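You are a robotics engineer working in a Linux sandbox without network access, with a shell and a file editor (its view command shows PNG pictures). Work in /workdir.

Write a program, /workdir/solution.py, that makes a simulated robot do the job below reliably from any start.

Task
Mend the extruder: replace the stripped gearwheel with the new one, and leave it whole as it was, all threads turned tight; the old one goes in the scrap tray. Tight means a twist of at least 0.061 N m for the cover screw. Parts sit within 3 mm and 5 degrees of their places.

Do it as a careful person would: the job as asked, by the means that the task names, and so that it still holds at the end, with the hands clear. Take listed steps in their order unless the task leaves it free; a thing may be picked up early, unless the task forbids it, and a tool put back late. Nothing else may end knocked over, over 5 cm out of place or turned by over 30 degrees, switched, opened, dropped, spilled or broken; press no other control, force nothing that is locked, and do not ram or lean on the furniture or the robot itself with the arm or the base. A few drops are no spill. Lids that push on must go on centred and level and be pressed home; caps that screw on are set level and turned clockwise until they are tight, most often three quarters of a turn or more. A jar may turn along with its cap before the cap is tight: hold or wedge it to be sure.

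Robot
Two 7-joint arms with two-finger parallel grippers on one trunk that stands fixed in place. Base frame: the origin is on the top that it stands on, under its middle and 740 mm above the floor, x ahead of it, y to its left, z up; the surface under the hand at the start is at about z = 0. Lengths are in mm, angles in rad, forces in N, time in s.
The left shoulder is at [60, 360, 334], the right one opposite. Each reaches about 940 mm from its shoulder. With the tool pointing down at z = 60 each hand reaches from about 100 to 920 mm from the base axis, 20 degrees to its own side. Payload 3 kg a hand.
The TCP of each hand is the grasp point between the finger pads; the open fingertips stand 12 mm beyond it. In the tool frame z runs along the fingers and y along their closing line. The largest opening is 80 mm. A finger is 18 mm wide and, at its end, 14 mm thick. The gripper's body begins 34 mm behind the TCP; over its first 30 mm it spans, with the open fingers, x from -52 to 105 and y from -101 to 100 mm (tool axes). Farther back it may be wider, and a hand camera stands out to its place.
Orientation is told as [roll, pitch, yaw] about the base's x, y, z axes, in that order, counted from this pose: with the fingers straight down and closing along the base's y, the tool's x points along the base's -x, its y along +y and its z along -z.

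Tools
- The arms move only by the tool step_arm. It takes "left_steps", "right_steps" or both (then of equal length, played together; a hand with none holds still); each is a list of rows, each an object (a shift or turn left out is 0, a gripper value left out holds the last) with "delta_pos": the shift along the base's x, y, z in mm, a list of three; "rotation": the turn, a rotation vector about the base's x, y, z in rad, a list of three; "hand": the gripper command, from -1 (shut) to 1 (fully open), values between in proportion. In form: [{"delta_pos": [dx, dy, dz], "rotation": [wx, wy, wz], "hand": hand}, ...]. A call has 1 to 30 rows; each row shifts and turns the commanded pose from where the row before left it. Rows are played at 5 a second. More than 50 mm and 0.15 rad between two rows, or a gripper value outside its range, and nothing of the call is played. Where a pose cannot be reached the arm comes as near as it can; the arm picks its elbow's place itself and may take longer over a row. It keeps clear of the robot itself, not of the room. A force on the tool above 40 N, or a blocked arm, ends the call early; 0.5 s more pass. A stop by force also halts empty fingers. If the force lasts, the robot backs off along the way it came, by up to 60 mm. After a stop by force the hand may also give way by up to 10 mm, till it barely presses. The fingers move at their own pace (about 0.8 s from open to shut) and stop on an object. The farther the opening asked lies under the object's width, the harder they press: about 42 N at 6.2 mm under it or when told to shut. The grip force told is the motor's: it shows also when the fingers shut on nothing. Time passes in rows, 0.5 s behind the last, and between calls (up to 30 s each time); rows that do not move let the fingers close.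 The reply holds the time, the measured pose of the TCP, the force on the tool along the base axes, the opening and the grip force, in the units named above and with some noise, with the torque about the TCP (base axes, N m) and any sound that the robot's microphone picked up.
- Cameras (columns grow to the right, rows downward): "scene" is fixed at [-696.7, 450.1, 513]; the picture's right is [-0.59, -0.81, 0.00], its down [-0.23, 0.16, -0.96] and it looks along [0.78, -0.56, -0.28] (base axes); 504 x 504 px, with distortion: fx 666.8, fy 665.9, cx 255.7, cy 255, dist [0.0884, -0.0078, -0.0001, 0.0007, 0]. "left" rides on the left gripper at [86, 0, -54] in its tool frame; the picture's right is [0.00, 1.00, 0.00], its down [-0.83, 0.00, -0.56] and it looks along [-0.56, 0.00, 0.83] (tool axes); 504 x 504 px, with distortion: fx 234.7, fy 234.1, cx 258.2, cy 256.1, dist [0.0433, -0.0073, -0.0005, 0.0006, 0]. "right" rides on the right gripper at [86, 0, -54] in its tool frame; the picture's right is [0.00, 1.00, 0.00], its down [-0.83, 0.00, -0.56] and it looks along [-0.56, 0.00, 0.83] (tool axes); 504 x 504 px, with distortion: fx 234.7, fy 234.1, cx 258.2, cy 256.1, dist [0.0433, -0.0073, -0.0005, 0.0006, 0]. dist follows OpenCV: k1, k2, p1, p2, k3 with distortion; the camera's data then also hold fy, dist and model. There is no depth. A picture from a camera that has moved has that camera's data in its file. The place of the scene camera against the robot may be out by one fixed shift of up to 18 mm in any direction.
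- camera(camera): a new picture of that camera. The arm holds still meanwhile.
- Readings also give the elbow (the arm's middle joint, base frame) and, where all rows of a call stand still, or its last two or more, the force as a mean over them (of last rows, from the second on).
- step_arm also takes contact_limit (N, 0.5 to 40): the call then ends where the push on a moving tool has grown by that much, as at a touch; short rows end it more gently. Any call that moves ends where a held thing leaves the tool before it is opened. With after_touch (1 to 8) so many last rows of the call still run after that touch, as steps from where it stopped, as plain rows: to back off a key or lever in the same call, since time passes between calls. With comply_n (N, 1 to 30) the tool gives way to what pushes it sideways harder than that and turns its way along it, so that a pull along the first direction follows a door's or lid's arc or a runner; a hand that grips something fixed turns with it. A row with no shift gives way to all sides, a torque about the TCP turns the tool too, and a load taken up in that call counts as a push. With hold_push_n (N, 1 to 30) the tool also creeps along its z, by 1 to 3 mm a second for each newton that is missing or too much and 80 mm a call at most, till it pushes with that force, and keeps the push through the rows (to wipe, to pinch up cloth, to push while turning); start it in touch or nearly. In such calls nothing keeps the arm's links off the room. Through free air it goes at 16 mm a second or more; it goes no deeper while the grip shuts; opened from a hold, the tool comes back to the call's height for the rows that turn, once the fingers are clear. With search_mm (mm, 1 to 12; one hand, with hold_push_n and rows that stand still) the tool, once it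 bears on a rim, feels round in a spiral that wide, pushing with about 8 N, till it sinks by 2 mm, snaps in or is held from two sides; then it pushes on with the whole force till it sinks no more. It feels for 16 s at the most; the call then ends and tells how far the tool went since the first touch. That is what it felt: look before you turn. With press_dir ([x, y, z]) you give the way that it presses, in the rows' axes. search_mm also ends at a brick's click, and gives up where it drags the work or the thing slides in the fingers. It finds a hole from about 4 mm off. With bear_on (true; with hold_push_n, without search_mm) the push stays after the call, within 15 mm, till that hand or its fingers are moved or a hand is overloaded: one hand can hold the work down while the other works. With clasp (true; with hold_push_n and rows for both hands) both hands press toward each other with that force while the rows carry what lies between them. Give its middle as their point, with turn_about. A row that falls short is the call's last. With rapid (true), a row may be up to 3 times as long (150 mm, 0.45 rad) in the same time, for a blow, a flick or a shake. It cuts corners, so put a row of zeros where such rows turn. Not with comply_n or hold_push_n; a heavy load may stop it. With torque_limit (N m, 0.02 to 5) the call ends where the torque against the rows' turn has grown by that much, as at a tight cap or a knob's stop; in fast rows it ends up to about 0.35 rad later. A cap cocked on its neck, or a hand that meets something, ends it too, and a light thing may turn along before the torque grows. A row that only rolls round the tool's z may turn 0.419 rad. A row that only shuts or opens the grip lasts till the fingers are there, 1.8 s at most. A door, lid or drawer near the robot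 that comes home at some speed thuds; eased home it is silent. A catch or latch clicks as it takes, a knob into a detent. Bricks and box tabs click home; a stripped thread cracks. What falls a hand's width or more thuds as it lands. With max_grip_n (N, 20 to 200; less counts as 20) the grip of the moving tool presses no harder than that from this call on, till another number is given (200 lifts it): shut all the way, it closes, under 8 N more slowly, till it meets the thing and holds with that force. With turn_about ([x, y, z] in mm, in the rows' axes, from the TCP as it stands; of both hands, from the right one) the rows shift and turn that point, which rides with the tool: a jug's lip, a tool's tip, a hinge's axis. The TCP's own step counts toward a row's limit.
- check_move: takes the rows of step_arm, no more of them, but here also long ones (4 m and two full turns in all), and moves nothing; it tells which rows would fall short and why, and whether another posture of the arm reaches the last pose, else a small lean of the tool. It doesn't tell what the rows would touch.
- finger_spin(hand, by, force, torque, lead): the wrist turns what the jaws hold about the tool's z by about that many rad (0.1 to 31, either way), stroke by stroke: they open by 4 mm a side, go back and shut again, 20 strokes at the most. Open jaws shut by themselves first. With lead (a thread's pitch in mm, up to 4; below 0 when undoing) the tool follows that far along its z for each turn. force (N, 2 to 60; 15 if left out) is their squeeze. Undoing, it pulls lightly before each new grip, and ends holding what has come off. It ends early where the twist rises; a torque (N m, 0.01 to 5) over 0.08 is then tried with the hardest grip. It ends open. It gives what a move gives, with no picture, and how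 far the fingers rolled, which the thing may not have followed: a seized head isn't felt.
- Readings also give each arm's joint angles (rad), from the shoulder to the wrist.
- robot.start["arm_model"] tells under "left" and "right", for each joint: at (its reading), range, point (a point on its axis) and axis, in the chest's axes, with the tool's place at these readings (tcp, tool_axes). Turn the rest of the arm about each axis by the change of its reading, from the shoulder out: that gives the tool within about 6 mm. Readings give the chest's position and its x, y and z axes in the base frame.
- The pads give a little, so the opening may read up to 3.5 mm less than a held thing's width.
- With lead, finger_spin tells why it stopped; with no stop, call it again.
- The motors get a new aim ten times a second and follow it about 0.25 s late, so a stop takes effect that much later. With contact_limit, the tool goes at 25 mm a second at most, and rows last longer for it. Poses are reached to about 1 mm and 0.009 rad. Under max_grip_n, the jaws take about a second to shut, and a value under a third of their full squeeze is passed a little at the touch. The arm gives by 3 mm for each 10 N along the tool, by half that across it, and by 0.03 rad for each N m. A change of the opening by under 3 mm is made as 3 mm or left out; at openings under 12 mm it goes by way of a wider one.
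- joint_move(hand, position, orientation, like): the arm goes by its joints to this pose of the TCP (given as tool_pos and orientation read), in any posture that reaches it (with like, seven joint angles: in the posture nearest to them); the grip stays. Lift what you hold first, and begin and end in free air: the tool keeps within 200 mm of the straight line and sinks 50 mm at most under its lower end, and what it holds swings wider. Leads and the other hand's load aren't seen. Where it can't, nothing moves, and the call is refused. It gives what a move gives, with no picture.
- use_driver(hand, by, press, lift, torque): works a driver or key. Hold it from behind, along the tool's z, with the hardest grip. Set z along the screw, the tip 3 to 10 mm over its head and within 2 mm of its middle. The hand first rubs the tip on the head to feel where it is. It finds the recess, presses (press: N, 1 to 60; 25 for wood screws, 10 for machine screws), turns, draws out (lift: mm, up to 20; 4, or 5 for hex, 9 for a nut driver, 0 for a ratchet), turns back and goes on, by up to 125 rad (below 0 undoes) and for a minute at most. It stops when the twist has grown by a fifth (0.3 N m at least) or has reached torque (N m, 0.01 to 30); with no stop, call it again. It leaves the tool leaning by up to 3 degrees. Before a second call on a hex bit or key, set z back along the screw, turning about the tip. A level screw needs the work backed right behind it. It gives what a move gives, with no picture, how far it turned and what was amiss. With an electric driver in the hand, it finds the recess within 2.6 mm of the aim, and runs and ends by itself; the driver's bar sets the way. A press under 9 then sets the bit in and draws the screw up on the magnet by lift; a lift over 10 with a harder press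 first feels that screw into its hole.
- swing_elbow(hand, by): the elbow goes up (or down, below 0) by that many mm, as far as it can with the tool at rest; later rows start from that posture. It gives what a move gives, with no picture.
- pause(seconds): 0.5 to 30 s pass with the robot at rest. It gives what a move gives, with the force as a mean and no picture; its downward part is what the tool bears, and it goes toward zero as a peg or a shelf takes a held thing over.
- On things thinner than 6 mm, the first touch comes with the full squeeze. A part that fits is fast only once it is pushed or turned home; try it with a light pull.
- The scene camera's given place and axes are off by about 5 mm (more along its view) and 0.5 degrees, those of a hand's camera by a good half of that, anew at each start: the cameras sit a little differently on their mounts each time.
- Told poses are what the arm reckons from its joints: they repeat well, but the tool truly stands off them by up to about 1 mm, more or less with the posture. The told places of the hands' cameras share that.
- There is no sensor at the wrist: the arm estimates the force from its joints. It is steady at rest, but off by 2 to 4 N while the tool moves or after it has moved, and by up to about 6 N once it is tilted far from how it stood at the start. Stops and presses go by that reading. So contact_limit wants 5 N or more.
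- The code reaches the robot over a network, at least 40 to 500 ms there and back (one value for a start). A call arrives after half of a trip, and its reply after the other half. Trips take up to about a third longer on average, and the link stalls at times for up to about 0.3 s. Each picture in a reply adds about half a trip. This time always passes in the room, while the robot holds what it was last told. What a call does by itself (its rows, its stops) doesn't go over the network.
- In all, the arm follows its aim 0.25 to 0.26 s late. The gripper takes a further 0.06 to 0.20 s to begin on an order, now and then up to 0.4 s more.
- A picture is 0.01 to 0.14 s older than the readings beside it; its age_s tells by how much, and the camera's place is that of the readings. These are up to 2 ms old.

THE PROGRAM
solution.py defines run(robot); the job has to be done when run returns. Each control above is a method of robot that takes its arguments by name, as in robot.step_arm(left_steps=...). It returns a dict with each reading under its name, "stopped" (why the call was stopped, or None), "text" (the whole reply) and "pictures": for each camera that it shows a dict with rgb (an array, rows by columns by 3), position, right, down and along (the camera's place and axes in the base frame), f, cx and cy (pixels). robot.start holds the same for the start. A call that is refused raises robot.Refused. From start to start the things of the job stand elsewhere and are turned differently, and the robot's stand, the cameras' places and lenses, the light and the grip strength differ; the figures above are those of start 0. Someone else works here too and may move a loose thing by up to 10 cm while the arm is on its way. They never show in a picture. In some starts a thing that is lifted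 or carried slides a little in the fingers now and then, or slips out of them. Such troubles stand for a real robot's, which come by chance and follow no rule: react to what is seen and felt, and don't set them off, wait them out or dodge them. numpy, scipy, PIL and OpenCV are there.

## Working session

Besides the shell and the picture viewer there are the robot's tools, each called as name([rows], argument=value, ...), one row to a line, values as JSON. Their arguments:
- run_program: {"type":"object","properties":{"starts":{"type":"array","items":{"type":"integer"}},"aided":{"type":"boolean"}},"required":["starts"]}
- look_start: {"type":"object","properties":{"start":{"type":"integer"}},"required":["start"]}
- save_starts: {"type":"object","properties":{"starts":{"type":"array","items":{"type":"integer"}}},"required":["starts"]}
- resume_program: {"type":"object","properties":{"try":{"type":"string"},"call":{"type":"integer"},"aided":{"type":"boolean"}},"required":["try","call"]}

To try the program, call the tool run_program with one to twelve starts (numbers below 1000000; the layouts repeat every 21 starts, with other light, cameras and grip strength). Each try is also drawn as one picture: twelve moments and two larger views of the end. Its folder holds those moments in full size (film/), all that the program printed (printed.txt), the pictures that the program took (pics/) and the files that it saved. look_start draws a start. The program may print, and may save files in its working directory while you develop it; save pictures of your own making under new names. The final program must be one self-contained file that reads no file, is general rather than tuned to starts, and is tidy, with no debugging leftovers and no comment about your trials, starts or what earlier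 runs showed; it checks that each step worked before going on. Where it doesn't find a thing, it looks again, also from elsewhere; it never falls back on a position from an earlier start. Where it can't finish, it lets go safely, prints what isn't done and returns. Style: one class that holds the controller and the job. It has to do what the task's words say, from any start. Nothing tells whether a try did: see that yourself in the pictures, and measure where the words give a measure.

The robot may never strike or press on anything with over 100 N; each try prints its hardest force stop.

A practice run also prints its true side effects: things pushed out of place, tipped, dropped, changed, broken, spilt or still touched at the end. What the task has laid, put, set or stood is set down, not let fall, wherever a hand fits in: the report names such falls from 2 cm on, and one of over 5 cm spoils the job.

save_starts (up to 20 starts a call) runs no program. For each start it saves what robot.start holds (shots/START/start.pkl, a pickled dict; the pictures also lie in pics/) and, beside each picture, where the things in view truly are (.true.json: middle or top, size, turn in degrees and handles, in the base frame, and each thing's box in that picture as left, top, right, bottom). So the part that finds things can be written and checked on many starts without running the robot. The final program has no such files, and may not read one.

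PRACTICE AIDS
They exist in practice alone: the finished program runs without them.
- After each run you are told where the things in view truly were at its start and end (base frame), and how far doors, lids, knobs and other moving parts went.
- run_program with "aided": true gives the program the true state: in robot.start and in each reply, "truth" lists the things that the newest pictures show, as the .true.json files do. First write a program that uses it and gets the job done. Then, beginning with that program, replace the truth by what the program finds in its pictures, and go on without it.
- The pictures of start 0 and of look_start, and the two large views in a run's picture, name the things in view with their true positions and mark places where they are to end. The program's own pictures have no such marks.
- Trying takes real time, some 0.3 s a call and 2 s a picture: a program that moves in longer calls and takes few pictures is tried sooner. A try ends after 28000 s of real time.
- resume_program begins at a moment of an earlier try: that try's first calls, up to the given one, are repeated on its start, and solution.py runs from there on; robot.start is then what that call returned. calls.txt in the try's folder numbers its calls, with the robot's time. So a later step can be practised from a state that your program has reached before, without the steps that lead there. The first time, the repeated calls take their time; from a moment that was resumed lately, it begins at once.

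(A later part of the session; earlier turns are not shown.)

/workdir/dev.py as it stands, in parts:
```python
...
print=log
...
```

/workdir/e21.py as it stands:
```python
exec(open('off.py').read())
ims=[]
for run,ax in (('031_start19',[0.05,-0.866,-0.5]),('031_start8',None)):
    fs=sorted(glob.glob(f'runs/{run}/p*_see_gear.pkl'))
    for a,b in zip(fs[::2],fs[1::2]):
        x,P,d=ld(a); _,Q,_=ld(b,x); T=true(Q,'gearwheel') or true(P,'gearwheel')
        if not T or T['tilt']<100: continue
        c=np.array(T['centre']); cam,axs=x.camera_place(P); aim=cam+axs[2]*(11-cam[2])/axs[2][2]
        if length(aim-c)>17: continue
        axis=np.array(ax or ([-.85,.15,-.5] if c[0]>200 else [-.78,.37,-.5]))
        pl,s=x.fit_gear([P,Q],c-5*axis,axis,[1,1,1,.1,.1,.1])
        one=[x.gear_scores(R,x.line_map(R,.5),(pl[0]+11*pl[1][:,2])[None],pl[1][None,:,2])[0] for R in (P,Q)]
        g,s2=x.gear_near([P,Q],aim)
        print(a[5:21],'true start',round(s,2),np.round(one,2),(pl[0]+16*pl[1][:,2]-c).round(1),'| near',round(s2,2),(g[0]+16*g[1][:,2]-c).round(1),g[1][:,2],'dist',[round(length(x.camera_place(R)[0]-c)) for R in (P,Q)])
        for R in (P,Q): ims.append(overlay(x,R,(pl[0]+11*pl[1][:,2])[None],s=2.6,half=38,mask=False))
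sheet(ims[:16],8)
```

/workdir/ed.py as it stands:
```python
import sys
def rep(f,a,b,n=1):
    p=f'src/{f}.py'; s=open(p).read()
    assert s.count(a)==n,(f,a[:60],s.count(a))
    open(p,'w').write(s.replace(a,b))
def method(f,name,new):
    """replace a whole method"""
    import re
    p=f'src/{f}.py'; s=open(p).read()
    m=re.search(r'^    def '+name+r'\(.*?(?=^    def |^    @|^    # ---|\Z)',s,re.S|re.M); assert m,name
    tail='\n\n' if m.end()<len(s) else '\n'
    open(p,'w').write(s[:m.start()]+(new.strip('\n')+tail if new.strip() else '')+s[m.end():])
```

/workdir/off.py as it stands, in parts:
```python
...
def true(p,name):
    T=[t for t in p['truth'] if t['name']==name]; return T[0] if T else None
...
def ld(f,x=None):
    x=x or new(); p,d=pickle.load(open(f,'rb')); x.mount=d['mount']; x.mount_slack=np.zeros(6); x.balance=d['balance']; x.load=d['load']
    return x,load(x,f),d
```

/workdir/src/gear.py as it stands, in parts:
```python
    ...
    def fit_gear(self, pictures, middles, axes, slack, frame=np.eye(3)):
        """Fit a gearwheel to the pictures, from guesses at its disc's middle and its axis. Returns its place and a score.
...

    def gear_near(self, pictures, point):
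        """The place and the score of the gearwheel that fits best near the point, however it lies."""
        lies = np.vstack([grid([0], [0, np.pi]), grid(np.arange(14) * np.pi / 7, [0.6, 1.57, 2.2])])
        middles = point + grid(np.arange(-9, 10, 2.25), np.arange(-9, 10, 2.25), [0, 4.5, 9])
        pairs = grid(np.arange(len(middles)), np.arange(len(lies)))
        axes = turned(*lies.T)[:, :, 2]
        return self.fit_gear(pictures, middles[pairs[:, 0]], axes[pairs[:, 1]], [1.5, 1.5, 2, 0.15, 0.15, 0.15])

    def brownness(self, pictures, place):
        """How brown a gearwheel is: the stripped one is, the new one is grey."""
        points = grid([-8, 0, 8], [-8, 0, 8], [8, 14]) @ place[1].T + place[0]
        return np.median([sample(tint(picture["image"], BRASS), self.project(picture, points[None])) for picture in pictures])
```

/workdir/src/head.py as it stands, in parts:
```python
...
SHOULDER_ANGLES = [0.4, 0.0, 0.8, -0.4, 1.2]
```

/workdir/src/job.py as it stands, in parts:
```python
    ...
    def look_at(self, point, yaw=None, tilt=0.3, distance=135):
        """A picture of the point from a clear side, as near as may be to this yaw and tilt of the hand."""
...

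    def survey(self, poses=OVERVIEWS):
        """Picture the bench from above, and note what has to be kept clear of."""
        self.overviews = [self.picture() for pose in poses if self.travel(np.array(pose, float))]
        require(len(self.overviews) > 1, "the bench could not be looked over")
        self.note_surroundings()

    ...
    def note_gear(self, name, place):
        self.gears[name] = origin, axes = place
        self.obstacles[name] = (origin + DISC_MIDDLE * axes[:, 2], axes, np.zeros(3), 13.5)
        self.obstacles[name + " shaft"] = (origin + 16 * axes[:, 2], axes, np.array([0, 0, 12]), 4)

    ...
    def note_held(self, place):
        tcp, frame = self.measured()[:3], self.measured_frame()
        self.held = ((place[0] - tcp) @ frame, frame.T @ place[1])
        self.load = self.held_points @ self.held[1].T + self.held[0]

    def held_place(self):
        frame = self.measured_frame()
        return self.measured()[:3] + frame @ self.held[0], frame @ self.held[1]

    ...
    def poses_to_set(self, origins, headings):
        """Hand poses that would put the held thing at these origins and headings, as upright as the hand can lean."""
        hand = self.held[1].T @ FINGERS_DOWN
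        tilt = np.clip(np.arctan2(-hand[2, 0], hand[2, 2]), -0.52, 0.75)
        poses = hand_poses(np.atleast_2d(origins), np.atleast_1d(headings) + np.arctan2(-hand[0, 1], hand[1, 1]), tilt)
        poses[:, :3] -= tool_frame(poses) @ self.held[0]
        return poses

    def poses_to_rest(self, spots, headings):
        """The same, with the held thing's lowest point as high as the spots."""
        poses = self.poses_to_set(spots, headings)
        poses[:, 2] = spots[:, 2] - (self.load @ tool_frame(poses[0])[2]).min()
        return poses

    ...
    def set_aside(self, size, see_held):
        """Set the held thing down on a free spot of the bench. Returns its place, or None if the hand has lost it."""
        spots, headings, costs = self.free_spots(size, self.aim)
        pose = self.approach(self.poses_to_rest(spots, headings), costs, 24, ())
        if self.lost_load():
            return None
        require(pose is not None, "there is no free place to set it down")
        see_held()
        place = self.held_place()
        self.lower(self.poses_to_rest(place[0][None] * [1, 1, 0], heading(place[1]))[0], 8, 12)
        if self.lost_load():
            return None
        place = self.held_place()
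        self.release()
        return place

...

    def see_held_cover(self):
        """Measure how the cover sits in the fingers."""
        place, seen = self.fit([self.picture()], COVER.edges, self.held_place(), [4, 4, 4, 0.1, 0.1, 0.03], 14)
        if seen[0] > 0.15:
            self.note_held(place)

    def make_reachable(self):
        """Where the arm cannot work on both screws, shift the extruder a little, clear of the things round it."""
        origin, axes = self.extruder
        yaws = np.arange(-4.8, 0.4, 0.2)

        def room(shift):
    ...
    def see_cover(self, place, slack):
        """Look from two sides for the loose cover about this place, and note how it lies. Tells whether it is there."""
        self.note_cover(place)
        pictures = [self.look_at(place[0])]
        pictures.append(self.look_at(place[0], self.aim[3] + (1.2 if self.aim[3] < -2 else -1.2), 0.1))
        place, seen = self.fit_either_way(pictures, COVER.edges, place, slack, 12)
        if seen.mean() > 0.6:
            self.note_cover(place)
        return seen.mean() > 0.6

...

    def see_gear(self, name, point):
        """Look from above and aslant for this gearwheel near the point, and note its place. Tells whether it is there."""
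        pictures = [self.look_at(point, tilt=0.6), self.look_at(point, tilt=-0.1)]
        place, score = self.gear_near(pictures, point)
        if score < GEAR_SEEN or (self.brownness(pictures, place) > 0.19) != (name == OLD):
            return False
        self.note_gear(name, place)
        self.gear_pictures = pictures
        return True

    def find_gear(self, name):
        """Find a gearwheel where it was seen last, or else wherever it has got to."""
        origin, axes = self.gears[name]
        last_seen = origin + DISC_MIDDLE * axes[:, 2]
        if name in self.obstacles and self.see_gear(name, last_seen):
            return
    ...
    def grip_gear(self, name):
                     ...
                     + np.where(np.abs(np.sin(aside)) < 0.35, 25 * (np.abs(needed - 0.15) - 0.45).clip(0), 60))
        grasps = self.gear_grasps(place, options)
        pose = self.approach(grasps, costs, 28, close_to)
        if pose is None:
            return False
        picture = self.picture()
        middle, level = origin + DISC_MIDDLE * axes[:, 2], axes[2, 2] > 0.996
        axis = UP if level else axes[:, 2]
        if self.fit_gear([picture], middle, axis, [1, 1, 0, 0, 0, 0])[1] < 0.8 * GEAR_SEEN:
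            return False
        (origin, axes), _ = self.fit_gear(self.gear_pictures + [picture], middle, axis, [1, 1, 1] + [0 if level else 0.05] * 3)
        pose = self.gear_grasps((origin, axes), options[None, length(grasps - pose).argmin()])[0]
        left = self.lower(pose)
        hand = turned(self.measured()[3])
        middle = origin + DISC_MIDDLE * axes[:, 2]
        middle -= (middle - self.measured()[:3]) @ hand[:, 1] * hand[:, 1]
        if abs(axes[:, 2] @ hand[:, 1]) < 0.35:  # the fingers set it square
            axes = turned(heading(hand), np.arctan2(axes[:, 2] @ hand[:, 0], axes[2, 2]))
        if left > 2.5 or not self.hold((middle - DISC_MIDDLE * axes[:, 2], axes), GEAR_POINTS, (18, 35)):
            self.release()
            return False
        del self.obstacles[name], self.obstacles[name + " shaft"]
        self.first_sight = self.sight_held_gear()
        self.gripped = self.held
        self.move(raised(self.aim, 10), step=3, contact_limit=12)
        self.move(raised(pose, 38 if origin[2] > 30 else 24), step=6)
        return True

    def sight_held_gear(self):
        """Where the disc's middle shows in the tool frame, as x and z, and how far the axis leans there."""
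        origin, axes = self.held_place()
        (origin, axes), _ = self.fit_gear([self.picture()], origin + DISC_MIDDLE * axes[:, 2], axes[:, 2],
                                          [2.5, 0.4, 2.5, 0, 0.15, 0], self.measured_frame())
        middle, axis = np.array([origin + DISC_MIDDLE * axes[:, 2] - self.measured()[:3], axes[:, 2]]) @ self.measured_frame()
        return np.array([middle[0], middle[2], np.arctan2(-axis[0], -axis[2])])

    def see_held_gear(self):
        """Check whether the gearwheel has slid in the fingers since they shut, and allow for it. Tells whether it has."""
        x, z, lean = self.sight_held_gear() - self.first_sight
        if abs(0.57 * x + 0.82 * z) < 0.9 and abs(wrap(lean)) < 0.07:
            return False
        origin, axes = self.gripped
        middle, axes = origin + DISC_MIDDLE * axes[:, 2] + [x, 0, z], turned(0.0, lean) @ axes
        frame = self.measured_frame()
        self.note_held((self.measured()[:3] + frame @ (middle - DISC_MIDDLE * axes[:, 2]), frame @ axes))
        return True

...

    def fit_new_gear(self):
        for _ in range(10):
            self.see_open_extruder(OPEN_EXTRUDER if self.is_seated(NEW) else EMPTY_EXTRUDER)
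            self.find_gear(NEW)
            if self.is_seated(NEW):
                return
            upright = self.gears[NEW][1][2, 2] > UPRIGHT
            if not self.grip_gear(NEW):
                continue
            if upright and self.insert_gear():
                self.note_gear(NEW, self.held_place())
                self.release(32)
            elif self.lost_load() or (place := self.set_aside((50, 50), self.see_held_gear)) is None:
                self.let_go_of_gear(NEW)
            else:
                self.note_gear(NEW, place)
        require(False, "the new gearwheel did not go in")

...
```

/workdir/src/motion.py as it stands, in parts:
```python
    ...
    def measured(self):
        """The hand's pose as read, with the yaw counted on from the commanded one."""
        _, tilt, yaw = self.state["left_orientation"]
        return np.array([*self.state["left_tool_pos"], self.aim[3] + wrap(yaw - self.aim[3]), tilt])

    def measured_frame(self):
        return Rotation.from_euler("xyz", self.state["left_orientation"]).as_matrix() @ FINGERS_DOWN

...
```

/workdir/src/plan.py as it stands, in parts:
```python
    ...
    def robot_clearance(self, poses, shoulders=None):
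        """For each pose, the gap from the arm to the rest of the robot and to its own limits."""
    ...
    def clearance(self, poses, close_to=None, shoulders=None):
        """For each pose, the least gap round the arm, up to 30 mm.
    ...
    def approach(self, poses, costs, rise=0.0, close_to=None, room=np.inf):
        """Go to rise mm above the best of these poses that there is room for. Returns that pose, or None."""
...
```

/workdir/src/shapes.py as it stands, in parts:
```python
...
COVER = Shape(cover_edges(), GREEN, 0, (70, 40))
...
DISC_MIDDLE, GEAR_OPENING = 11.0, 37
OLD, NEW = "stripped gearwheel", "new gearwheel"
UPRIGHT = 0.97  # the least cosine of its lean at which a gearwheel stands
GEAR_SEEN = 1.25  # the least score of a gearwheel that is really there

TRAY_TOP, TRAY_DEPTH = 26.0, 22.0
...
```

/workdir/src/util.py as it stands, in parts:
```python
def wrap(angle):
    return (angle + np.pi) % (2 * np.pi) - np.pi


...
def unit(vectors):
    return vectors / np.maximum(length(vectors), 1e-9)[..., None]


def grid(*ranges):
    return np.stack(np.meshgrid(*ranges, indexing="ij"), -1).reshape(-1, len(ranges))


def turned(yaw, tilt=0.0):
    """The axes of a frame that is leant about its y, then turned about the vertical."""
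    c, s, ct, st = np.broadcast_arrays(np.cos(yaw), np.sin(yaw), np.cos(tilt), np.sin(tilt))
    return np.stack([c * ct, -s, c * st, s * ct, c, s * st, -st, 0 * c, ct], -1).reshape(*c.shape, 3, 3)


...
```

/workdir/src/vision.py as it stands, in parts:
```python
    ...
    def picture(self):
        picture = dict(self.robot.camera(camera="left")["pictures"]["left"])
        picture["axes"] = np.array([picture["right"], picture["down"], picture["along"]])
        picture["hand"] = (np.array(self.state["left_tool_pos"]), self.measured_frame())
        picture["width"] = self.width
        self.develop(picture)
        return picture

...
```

View /workdir/tmp/m.png

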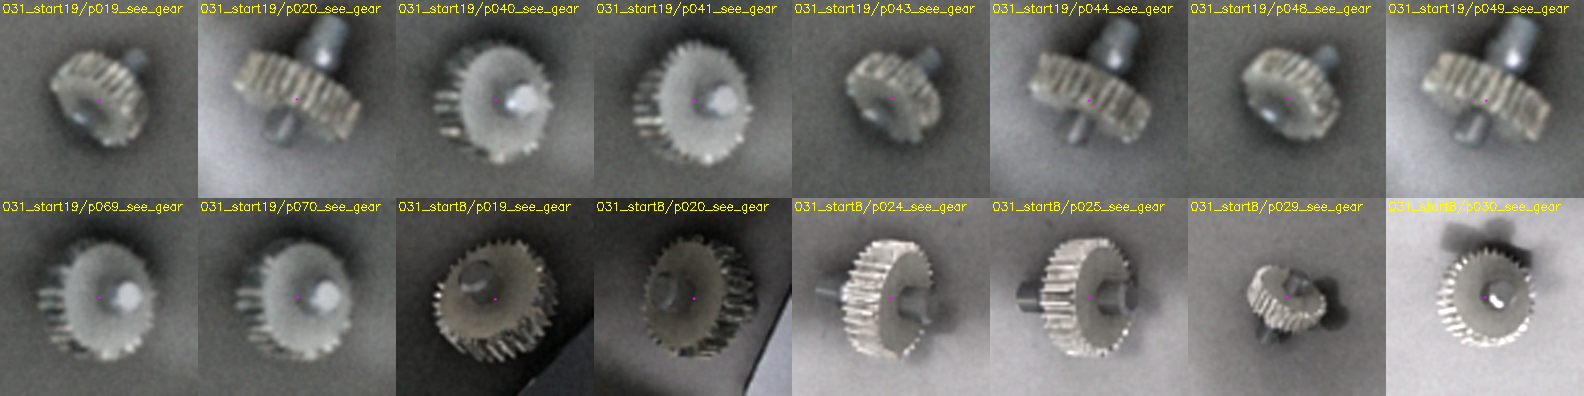

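```bash
cd /workdir && cat > e22.py <<'E'
from ed import *
method('gear','gear_near','''
    def gear_near(self, pictures, point):
        """The place and the score of the gearwheel that fits best near the point, however it lies."""
        middles = point + grid(np.arange(-9, 10, 2.25), np.arange(-9, 10, 2.25), [0, 3.5, 8])
        best = None
        for leans in GEAR_LEANS:
            axes = np.unique(turned(*grid(np.arange(18) * np.pi / 9, leans).T)[:, :, 2].round(6), axis=0)
            pairs = grid(np.arange(len(middles)), np.arange(len(axes)))
            fit = self.fit_gear(pictures, middles[pairs[:, 0]], unit(axes)[pairs[:, 1]], [1.5, 1.5, 2, 0.12, 0.12, 0.12])
            best = max(best or fit, fit, key=lambda fit: fit[1])
            if best[1] > GEAR_PLAIN:
                break
        return best
''')
rep('shapes','''GEAR_SEEN = 1.25  # the least score of a gearwheel that is really there
''','''GEAR_LEANS = [[0], [0.61], [2.09], [1.3, np.pi]]  # standing, tipped, head down, and propped on something
GEAR_HINT, GEAR_SEEN, GEAR_PLAIN = 0.75, 1.05, 1.45  # scores: worth a closer look, seen from two sides, beyond doubt
''')
method('job','see_gear','''
    def see_gear(self, name, point):
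        """Look from above and aslant for this gearwheel near the point, and note its place. Tells whether it is there."""
        pictures = []
        for side in (None, self.other_side()):
            pictures += [self.look_at(point, side, 0.6), self.look_at(point, tilt=-0.1)]
            place, score = self.gear_near(pictures, point)
            if not GEAR_HINT < score < GEAR_PLAIN:
                break
        if score < GEAR_SEEN or (self.brownness(pictures, place) > 0.19) != (name == OLD):
            return False
        self.note_gear(name, place)
        self.gear_pictures = pictures
        return True
''')
rep('job','''    def survey(self''','''    def other_side(self):
        """A yaw from which a thing looks different than from this one."""
        return self.aim[3] + (1.6 if self.aim[3] < -2 else -1.6)

    def survey(self''')
rep('job','self.aim[3] + (1.2 if self.aim[3] < -2 else -1.2), 0.1)','self.other_side(), 0.1)')
rep('job','< 0.8 * GEAR_SEEN:','< GEAR_HINT:')
rep('job','hand[2, 2]), -0.52, 0.75)','hand[2, 2]), -0.44, 0.75)')
rep('job','''        pose = self.approach(self.poses_to_rest(spots, headings), costs, 24, ())
''','''        poses = self.poses_to_rest(spots, headings)
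        cramped = self.clearance(poses * [1, 1, 1, 1, -1] + [0, 0, 0, 0, 0.3], (), SHOULDER_ANGLES) < 4  # for the next grip
        pose = self.approach(poses, costs + 15 * cramped + (60 - self.robot_clearance(poses, SHOULDER_ANGLES)).clip(0) / 6, 24, ())
''')
method('job','see_held_cover','''
    def see_held_cover(self):
        """Measure how the cover sits in the fingers; a large slide is believed only if it fits far better."""
        pictures, place = [self.picture()], self.held_place()
        near, near_seen = self.fit(pictures, COVER.edges, place, [1, 1, 0.4, 0.02, 0.02, 0.01], 6)
        slid, slid_seen = self.fit(pictures, COVER.edges, place, [4, 4, 4, 0.1, 0.1, 0.03], 14)
        if slid_seen[0] > max(near_seen[0] + 0.12, 0.35):
            self.note_held(slid)
        elif near_seen[0] > 0.15:
            self.note_held(near)
''')
method('job','sight_held_gear','''
    def sight_held_gear(self):
        """Where the disc's middle shows in the tool frame, as x and z, how far the axis leans there, and the score."""
        origin, axes = self.held_place()
        (origin, axes), score = self.fit_gear([self.picture()], origin + DISC_MIDDLE * axes[:, 2], axes[:, 2],
                                              [2.5, 0.4, 2.5, 0, 0.15, 0], self.measured_frame())
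        middle, axis = np.array([origin + DISC_MIDDLE * axes[:, 2] - self.measured()[:3], axes[:, 2]]) @ self.measured_frame()
        return np.array([middle[0], middle[2], np.arctan2(-axis[0], -axis[2]), score])
''')
rep('job','''        x, z, lean = self.sight_held_gear() - self.first_sight
        if abs(0.57 * x + 0.82 * z) < 0.9 and abs(wrap(lean)) < 0.07:''','''        sight = self.sight_held_gear()
        x, z, lean, _ = sight - self.first_sight
        if min(sight[3], self.first_sight[3]) < GEAR_SEEN or abs(0.57 * x + 0.82 * z) < 0.9 and abs(wrap(lean)) < 0.07:''')
rep('job','''    def fit_new_gear(self):
        for _ in range(10):''','''    def fit_new_gear(self):
        for _ in range(12):''')
E
python3 e22.py && sed -i "s/print(a\[5:21\],'true start'.*/print(a[5:21],round(s,2),round(s2,2),(g[0]+16*g[1][:,2]-c).round(1),end=' | ')/" e21.py && time python3 e21.py; cat > e23.py <<'E'
exec(open('off.py').read())
for f in sorted(glob.glob('runs/03*/p*_see_held_cover.pkl')):
    x,P,d=ld(f); tcp,fr=P['hand']; T=true(P,'extruder cover')
    if d['left_gripper_width']>75 or 50<d['left_gripper_width']<60: continue
    pl=(tcp+fr@d['held'][0],fr@d['held'][1]); c=np.array(T['centre']); s=''
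    for sl,r in (([0]*6,2),([1,1,.4,.02,.02,.01],6),([4,4,4,.1,.1,.03],14)):
        q,seen=x.fit([P],COVER.edges,pl,sl,r); s+=f" {seen[0]:.2f} {((q[0]-8.2*q[1][:,2]-c)@fr)[[0,2]].round(1)}"
    print(f[5:21],int(d['left_gripper_width']),s)
E
python3 e23.py
```

```text
031_start19/p019 1.0 1.0 [-0.4 -0.4 -0.2] | 031_start19/p040 1.64 1.64 [-0.9 -0.1  0.4] | 031_start19/p043 1.0 1.0 [-0.1 -0.4 -0. ] | 031_start19/p048 1.02 1.02 [-0.6 -0.3 -0.4] | 031_start19/p069 1.6 1.6 [-0.6 -0.4  0.5] | 031_start8/p019_ 1.46 1.47 [-0.8 -0.3  1.1] | 031_start8/p024_ 1.36 1.35 [-1.1 -0.3 -1.2] | 031_start8/p029_ 1.14 1.13 [-0.5  0.3  0.4] | 031_start8/p031_ 1.54 0.65 [-0.2  6.4 -2.1] | 031_start8/p050_ 1.23 0.83 [3.1 3.5 1.2] | 031_start8/p052_ 1.03 0.86 [-0.5  2.1  4.6] | 031_start8/p069_ 1.45 1.45 [-0.5  0.5  1.1] | 030_start13/p017 39  0.41 [-0.  -0.2] 0.63 [-0.5 -0.3] 0.64 [-0.5 -0.3]
030_start13/p018 39  0.55 [-1.3  0.1] 0.59 [-1.2 -0. ] 0.60 [-1.  -0.1]
030_start13/p041 39  0.45 [-0.7  0.6] 0.65 [-0.9  0.4] 0.66 [-0.7  0.2]
030_start17/p017 39  0.61 [-0.3  0.1] 0.70 [-0.7  0.2] 0.69 [-1.1  0.5]
030_start17/p018 39  0.54 [-0.1  0.9] 0.57 [-0.1  0.8] 0.57 [0.1 0.7]
030_start17/p058 39  0.09 [-0.9  0.9] 0.67 [-1.3  0.5] 0.67 [-1.1  0.4]
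030_start2/p024_ 69  0.09 [0.3 0.6] 0.21 [-0.2  0.5] 0.21 [-0.1  0.4]
030_start2/p025_ 69  0.05 [-0.2 -0.2] 0.73 [-0.9 -0.7] 0.75 [ 0.1 -1.3]
030_start2/p048_ 69  0.20 [-2.   0.8] 0.20 [-2.   0.7] 0.20 [-0.2 -0.5]
030_start9/p017_ 39  0.19 [-0.6  0.4] 0.70 [-0.9  0.1] 0.70 [-0.7  0. ]
030_start9/p018_ 39  0.42 [-0.2 -0.3] 0.52 [ 0.  -0.2] 0.52 [-0.  -0.2]
030_start9/p041_ 39  0.47 [-0.9  0.2] 0.73 [-0.9 -0.3] 0.74 [-0.5 -0.5]
031_start3/p022_ 69  0.22 [ 0.2 -0.3] 0.39 [ 0.1 -0.3] 0.33 [-6.1  4.1]
031_start3/p023_ 69  0.26 [-6.3  3.9] 0.31 [-6.4  3.9] 0.29 [-11.4   7.6]
031_start3/p037_ 39  0.06 [-0.2  0.8] 0.45 [-1.3  1.1] 0.45 [-2.2  1.6]
031_start3/p038_ 39  0.10 [-1.5  1.5] 0.22 [-1.7  1.4] 0.26 [-0.3  0.4]
031_start3/p052_ 39  0.10 [-0.   7.3] 0.38 [-1.1  7.2] 0.35 [1.5 7.3]
031_start3/p053_ 39  0.20 [1.7 7.5] 0.24 [0.5 6.9] 0.36 [-0.   6.5]
real	1m43.242s
user	1m36.424s
sys	0m15.830s
```

```bash
cd /workdir; ls; cat build.sh; wc -l src/*.py dev.py x1.py; ls runs | tail -12
```

```text
__pycache__
build.sh
cov.py
dev.py
dg.py
e1.py
e10.py
e11.py
e12.py
e12.tmp
e13.py
e14.py
e15.py
e16.py
e17.py
e18.py
e19.py
e2.py
e20.py
e21.py
e22.py
e23.py
e3.py
e4.py
e5.py
e6.py
e7.py
e8.py
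e9.py
ed.py
hand.py
kin.py
lib0.py
lib1.py
man.py
mk.sh
mont.py
off.py
old
pics
plot.py
runs
shots
solution.py
src
start0
tab.py
tmp
v.sh
x1.py
#!/bin/bash
# build.sh [extra files]: assembles solution.py
cd /workdir; F=""
for n in head util shapes init motion plan vision survey gear job tail; do [ -f src/$n.py ] && F="$F src/$n.py"; done
cat $F "$@" > solution.py; python3 -m py_compile solution.py && wc -l solution.py
   65 src/gear.py
   34 src/head.py
   26 src/init.py
  712 src/job.py
   80 src/motion.py
  167 src/plan.py
  120 src/shapes.py
   85 src/survey.py
    4 src/tail.py
   89 src/util.py
  137 src/vision.py
   77 dev.py
   35 x1.py
 1631 total
028_start6
029_start1
029_start2
029_start21
030_start13
030_start17
030_start2
030_start9
031_start19
031_start3
031_start7
031_start8
```

```bash
cd /workdir; cat src/head.py src/util.py src/shapes.py src/init.py
```

```text
"""Mend the extruder: swap its stripped gearwheel for the new one.

The left hand does the work and its camera does the looking; the right arm is parked aside.
The two cover screws are turned with the fingers and stay in the cover while it is off.

Lengths are in mm and angles in rad. A hand pose is (x, y, z, yaw, tilt): the fingers close
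along a level line, and tilt is the lean about that line. A thing's place is (origin, axes).
"""
import contextlib
import re
from collections import namedtuple

import cv2
import numpy as np
from scipy.spatial.transform import Rotation

UP = np.array([0.0, 0.0, 1.0])
FINGERS_DOWN = np.diag([-1.0, 1.0, -1.0])
POSE_SCALE = np.array([1, 1, 1, 130, 200])  # about how far the hand's parts go for a unit of each

# The robot. Boxes are x, y and z ranges in the tool frame; a finger's y counts from its pad.
LEFT_SHOULDER = np.array([60.0, 360.0, 334.0])
RIGHT_BASE = np.array([60.0, -360.0, 0.0])
CAMERA_PLACE, CAMERA_AXIS = np.array([86.0, 0.0, -54.0]), np.array([-0.56, 0.0, 0.83])
HAND_BOXES = [(-25, 25, -102, 102, -70, -34), (-31, 31, -104, 104, -115, -70), (-53, -28, -18, 18, -81, -42),
              (72, 108, -17, 17, -82, -45), (28, 72, -6, 6, -95, -62)]
FINGER_BOXES = [(-9, 9, 0, 14, -4, 12), (-11, 11, 6, 22, -18, -4), (-12, 12, 10, 27, -34, -18)]
# Balls (x, y, z, radius) by which the arms keep apart; those from WRIST_BALLS on are the wrist.
HAND_BALLS = np.array([(0, y, z, 20) for y in (-82, -41, 41, 82) for z in (-57, -92)]
                      + [(93, 0, -65, 15), (7, 0, -57, 58), (4, 46, -125, 44), (0, 0, -140, 48),
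                         (0, 0, -185, 48), (0, 0, -234, 48)], float)
WRIST_BALLS = 10
OPEN_AIR = np.array([270.0, -60.0, 260.0])
SHOULDER_ANGLES = [0.4, 0.0, 0.8, -0.4, 1.2]


def wrap(angle):
    return (angle + np.pi) % (2 * np.pi) - np.pi


def length(vectors):
    return np.sqrt((np.asarray(vectors) ** 2).sum(-1))


def unit(vectors):
    return vectors / np.maximum(length(vectors), 1e-9)[..., None]


def grid(*ranges):
    return np.stack(np.meshgrid(*ranges, indexing="ij"), -1).reshape(-1, len(ranges))


def turned(yaw, tilt=0.0):
    """The axes of a frame that is leant about its y, then turned about the vertical."""
    c, s, ct, st = np.broadcast_arrays(np.cos(yaw), np.sin(yaw), np.cos(tilt), np.sin(tilt))
    return np.stack([c * ct, -s, c * st, s * ct, c, s * st, -st, 0 * c, ct], -1).reshape(*c.shape, 3, 3)


def heading(axes):
    return np.arctan2(axes[1, 0], axes[0, 0])


def tool_frame(pose):
    return turned(pose[..., 3], pose[..., 4]) @ FINGERS_DOWN


def raised(pose, height):
    return pose + np.array([0, 0, height, 0, 0])


def between(start, end, spacing):
    """Hand poses along the straight line, without its start."""
    count = int(length((end - start) * POSE_SCALE) / spacing) + 1
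    return start + (end - start) * np.arange(1, count + 1)[:, None] / count


def box_surface(box, spacing):
    points = grid(*[np.linspace(a, b, int(np.ceil((b - a) / spacing)) + 1) for a, b in np.reshape(box, (3, 2))])
    return points[((points == points.min(0)) | (points == points.max(0))).any(1)]


def box_distance(points, half):
    beyond = np.abs(points) - half
    return length(np.maximum(beyond, 0)) + np.minimum(beyond.max(-1), 0)


def segment_distance(points, start, end):
    along = np.clip((points - start) @ (end - start) / length(end - start) ** 2, 0, 1)
    return length(points - start - along[..., None] * (end - start))


def sample(image, pixels):
    """The image's values at a two-dimensional array of pixel places; zero outside it."""
    return cv2.remap(image, np.clip(pixels, -9, 2000).astype(np.float32), None, cv2.INTER_LINEAR)


def blurred(image, sigma):
    return cv2.GaussianBlur(np.float32(image), (0, 0), sigma)


def tint(image, colour):
    """How strongly each pixel leans to the colour, whatever its brightness."""
    image = blurred(image, 0.8)
    return image @ np.float32(colour) / (image.mean(2) + 10)


def mean_where(maps, shown):
    return (maps * shown).sum(0) / np.maximum(shown.sum(0), 1)


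def hand_poses(points, yaws, tilts):
    """Hand poses, with each yaw brought into the range in which the wrist works."""
    return np.c_[points, (yaws + 5.5) % (2 * np.pi) - 5.5, tilts + 0 * yaws]


def finger_depth(tilt):
    """How far the fingers' lowest corner lies under the TCP."""
    return 12 * np.cos(tilt) + 9 * np.abs(np.sin(tilt))


def require(condition, trouble):
    if not condition:
        raise RuntimeError(trouble)


ALL_ROUND, FAR_SIDE, FLANKS = (-2, 2), (-2, 0.05), (-0.2, 0.2)  # how much an edge may face the camera


def outline(centre, half, radius, colour, shows=ALL_ROUND, spacing=1.5):
    """Edge points of a level, rounded rectangle whose inside has more of the colour than its outside.

    A row holds a point, its outward normal, the colour, and where it shows.
    """
    a, b = half[0] - radius, half[1] - radius
    count = int(1.6 * radius / spacing) + 1
    rows = []
    for quarter, (x, y) in enumerate([(a, b), (-a, b), (-a, -b), (a, -b)]):
        arc = (quarter + np.arange(0.5, count) / count) * np.pi / 2
        rows += [(x + radius * np.cos(t), y + radius * np.sin(t), np.cos(t), np.sin(t)) for t in arc]
    for side in (-1, 1):
        rows += [(x, side * half[1], 0, side) for x in np.arange(spacing / 2 - a, a, spacing)]
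        rows += [(side * half[0], y, side, 0) for y in np.arange(spacing / 2 - b, b, spacing)]
    return np.array([(x + centre[0], y + centre[1], centre[2], u, v, 0, *colour, *shows) for x, y, u, v in rows])


def ring(centre, radius, colour, shows=ALL_ROUND):
    return outline(centre, (radius, radius), radius, colour, shows, spacing=1.0)


def cover_edges(lifts=(0, 0)):
    """The edges of the cover, with its screws standing so far above their seats."""
    heads = [ring(top + lift * UP, 4.1, -GREEN, FAR_SIDE if lift > SEATED else ALL_ROUND) for top, lift in zip(SCREWS, lifts)]
    return np.vstack([outline((0, 0, 0), (35, 20), 7, GREEN, FAR_SIDE), ring((5, 0, 0), 4.2, -GREEN), *heads])


def marks(radius, angles, heights, line, facing, weight):
    """Spots on a gearwheel where a line shows or, with a weight below zero, where none does.

    A row holds radius, angle from the camera's side and height, the line's direction, from where it is
    seen (outward, along the axis, from anywhere), and its weight.
    """
    spots = grid([radius], np.radians(angles), heights)
    return np.c_[spots, np.tile([*line, *facing, weight / len(spots)], (len(spots), 1))]


def gear_marks():
    outward, around, axial = np.eye(3)
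    near, far, whole, sides = np.arange(-70, 71, 14), np.arange(100, 261, 16), np.arange(0, 360, 15), [-90, 90]
    rows = [marks(13, near, np.arange(7.4, 15, 1.8), axial, (1, 0, 0), 1),
            marks(4.85, sides, np.arange(16, 24), axial, (0, 1, 0.5), 0.3),
            marks(6.3, sides, np.arange(16, 24), axial, (0, 1, 0.5), -0.3),
            marks(4.2, near, [23], around, (0, 1, 0.5), 0.2), marks(4, near, [25.5], around, (0, 1, 0.5), -0.2)]
    for way, shaft, end in ((1, np.arange(24, 32), 31.8), (-1, np.arange(1, 7), 0)):
        face, facing, past_disc = [11 + 4 * way], (0, way, 0), (0, way, 0.6)
        rows += [marks(12.8, whole, face, outward, facing, 1), marks(11, whole, face, outward, facing, -1),
                 marks(11.9, whole, face, around, facing, 1), marks(10.5, whole, face, around, facing, -1),
                 marks(14.7, far, face, outward, facing, -0.3), marks(13.6, near, [11 - 5.6 * way], axial, (0, way, 0.15), -0.6),
                 marks(3.95, sides, shaft, axial, past_disc, 0.6), marks(5.3, sides, shaft[2:], axial, past_disc, -0.6),
                 marks(3, whole, [end], around, facing, 0.5), marks(1.5, whole[::2], [end], around, facing, -0.5)]
    return np.vstack(rows)


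def peaks(score, least, count):
    """The places of the highest, well separated values on a map of the bench."""
    score, found = score.copy(), []
    while len(found) < count and score.max() > least:
        found.append(BENCH.reshape(-1, 2)[score.argmax()])
        score[length(BENCH - found[-1]) < 22] = -np.inf
    return found


def on_map(bench_map, points):
    return sample(np.float32(bench_map), (points[..., :2] - BENCH[0, 0])[..., ::-1] / 2)


# Colours, as weights of red, green and blue.
GREEN, RED, BLUE, BRASS = np.array([[-0.5, 1, -0.5], [1, -0.5, -0.5], [-0.5, -0.5, 1], [1, -0.3, -0.7]])
SHINY = BRASS + 0.25  # brass, or a glare on it

# A thing with a flat, coloured top: its edges, its colour, and that top's height in its frame and size.
Shape = namedtuple("Shape", "edges colour top size")

# The extruder and its cover share a frame: x along them, from the pinion to the gearwheel, and the
# origin in the middle of the cover's top when it is on.
COVER_TOP, COVER_LEGS = 78.3, 16.0
SCREWS = np.array([[-27.0, 0, 5], [27.0, 0, 5]])  # the tops of the tight screws
PITCH, SCREW_TRAVEL, SCREW_GRIP, SCREW_OPENING = 0.8, 4.4, 9.0, 16
SEATED = 1.2  # the most by which a screw that is down may seem to stand above its seat
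TEST_TWIST = 0.12  # N m: twice what is asked, since the arm tells a twist only roughly
BUSH = np.array([5.0, 0, -25.3])
COVER = Shape(cover_edges(), GREEN, 0, (70, 40))
COVER_POINTS = box_surface((-35, 35, -20, 20, -COVER_LEGS, 5), 8)
ON_COVER = ["cover", "screws", "body", "post 0", "post 1", "shaft"]
OPEN_EXTRUDER = Shape(np.vstack([outline((0, 0, -26.3), (35, 22), 6, GREEN, FAR_SIDE)]
                                + [ring((x, 0, -5), radius, colour) for x in (-27, 27)
                                   for radius, colour in ((4, SHINY), (2.2, -SHINY))]), GREEN, -26.3, (70, 44))
EMPTY_BUSH = np.vstack([ring(BUSH, 7, SHINY), ring(BUSH, 4.2, -SHINY)])
EMPTY_EXTRUDER = OPEN_EXTRUDER._replace(edges=np.vstack([OPEN_EXTRUDER.edges, EMPTY_BUSH]))

# A gearwheel's origin is the end of its short stub; the toothed disc lies 7 to 15 mm above it.
GEAR_MARKS = gear_marks()
GEAR_POINTS = np.vstack([outline((0, 0, z), (radius, radius), radius, UP, spacing=5)[:, :3]
                         for radius, z in ((4, 0), (13, 7), (13, 15), (4, 24), (4, 32))])
DISC_MIDDLE, GEAR_OPENING = 11.0, 37
OLD, NEW = "stripped gearwheel", "new gearwheel"
UPRIGHT = 0.97  # the least cosine of its lean at which a gearwheel stands
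GEAR_LEANS = [[0], [0.61], [2.09], [1.3, np.pi]]  # standing, tipped, head down, and propped on something
GEAR_HINT, GEAR_SEEN, GEAR_PLAIN = 0.75, 1.05, 1.45  # scores: worth a closer look, seen from two sides, beyond doubt

TRAY_TOP, TRAY_DEPTH = 26.0, 22.0
TRAY = Shape(outline((0, 0, 0), (50, 42.5), 10, RED, FAR_SIDE, spacing=3), RED, 0, (100, 85))
DRIVER_TOP = 149.0
DRIVER = np.vstack([ring((0, 0, z), 12.2, RED, FLANKS) for z in range(-60, -8, 6)]
                   + [ring((0, 0, 0), 8.3, -RED, (0.3, 2))])

# How far a guess at a place may be off: a shift and a turn.
FLAT, LOOSE = np.array([[8, 8, 0, 0, 0, 0.2], [8, 8, 8, 0.2, 0.2, 0.2]])
MOUNT_SLACK = np.array([3, 3, 4, 0.006, 0.006, 0.006])

# The part of the bench that is searched, as a map with cells of 2 mm, and hand poses that overlook it.
BENCH = grid(np.arange(-80.0, 520, 2), np.arange(-720.0, 220, 2)).reshape(300, 470, 2)
OVERVIEWS = [(290, -60, 380, 0, 0.45), (300, -300, 345, 0, 0.35), (260, -180, 380, -3.1, 0.35)]
MORE_OVERVIEWS = [(290, -370, 350, -1.6, 0.0), (330, 40, 380, -0.8, 0.3)]


class ExtruderRepair:
    def __init__(self, robot):
        self.robot = robot
        self.state = robot.start
        self.random = np.random.default_rng(0)
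        self.aim = np.zeros(5)
        self.aim, self.aim_frame = self.measured(), self.measured_frame()
        self.opening = self.last_opening = 80.0
        self.load = np.zeros((0, 3))  # points on what the hand holds, in the tool frame
        self.obstacles = {}  # name: (centre, axes, half sizes, rounding)
        self.refused = []  # hand poses that the arm would not take
        self.body_points = np.vstack([box_surface(box, 12) for box in HAND_BOXES])
        self.finger_points = np.vstack([box_surface(box, 9) for box in FINGER_BOXES])
        self.balance = None  # gains that take the colour cast out of the pictures
        self.mount = np.zeros(6)  # the camera's shift and turn from where it is told to be
        self.mount_slack = MOUNT_SLACK
        self.held = None  # the place of what the hand holds, in the tool frame
        self.held_width = 0.0
        self.held_points = self.load
        self.overviews = self.first_overviews = self.gear_pictures = []
        self.gears = {}  # name: the place where it was last
        self.gripped = self.first_sight = None  # how a gearwheel sat and showed as the fingers shut on it
        self.lifts = np.zeros(2)  # how far each screw stands above its seat
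        self.extruder = self.home = self.tray = self.cover = None
```

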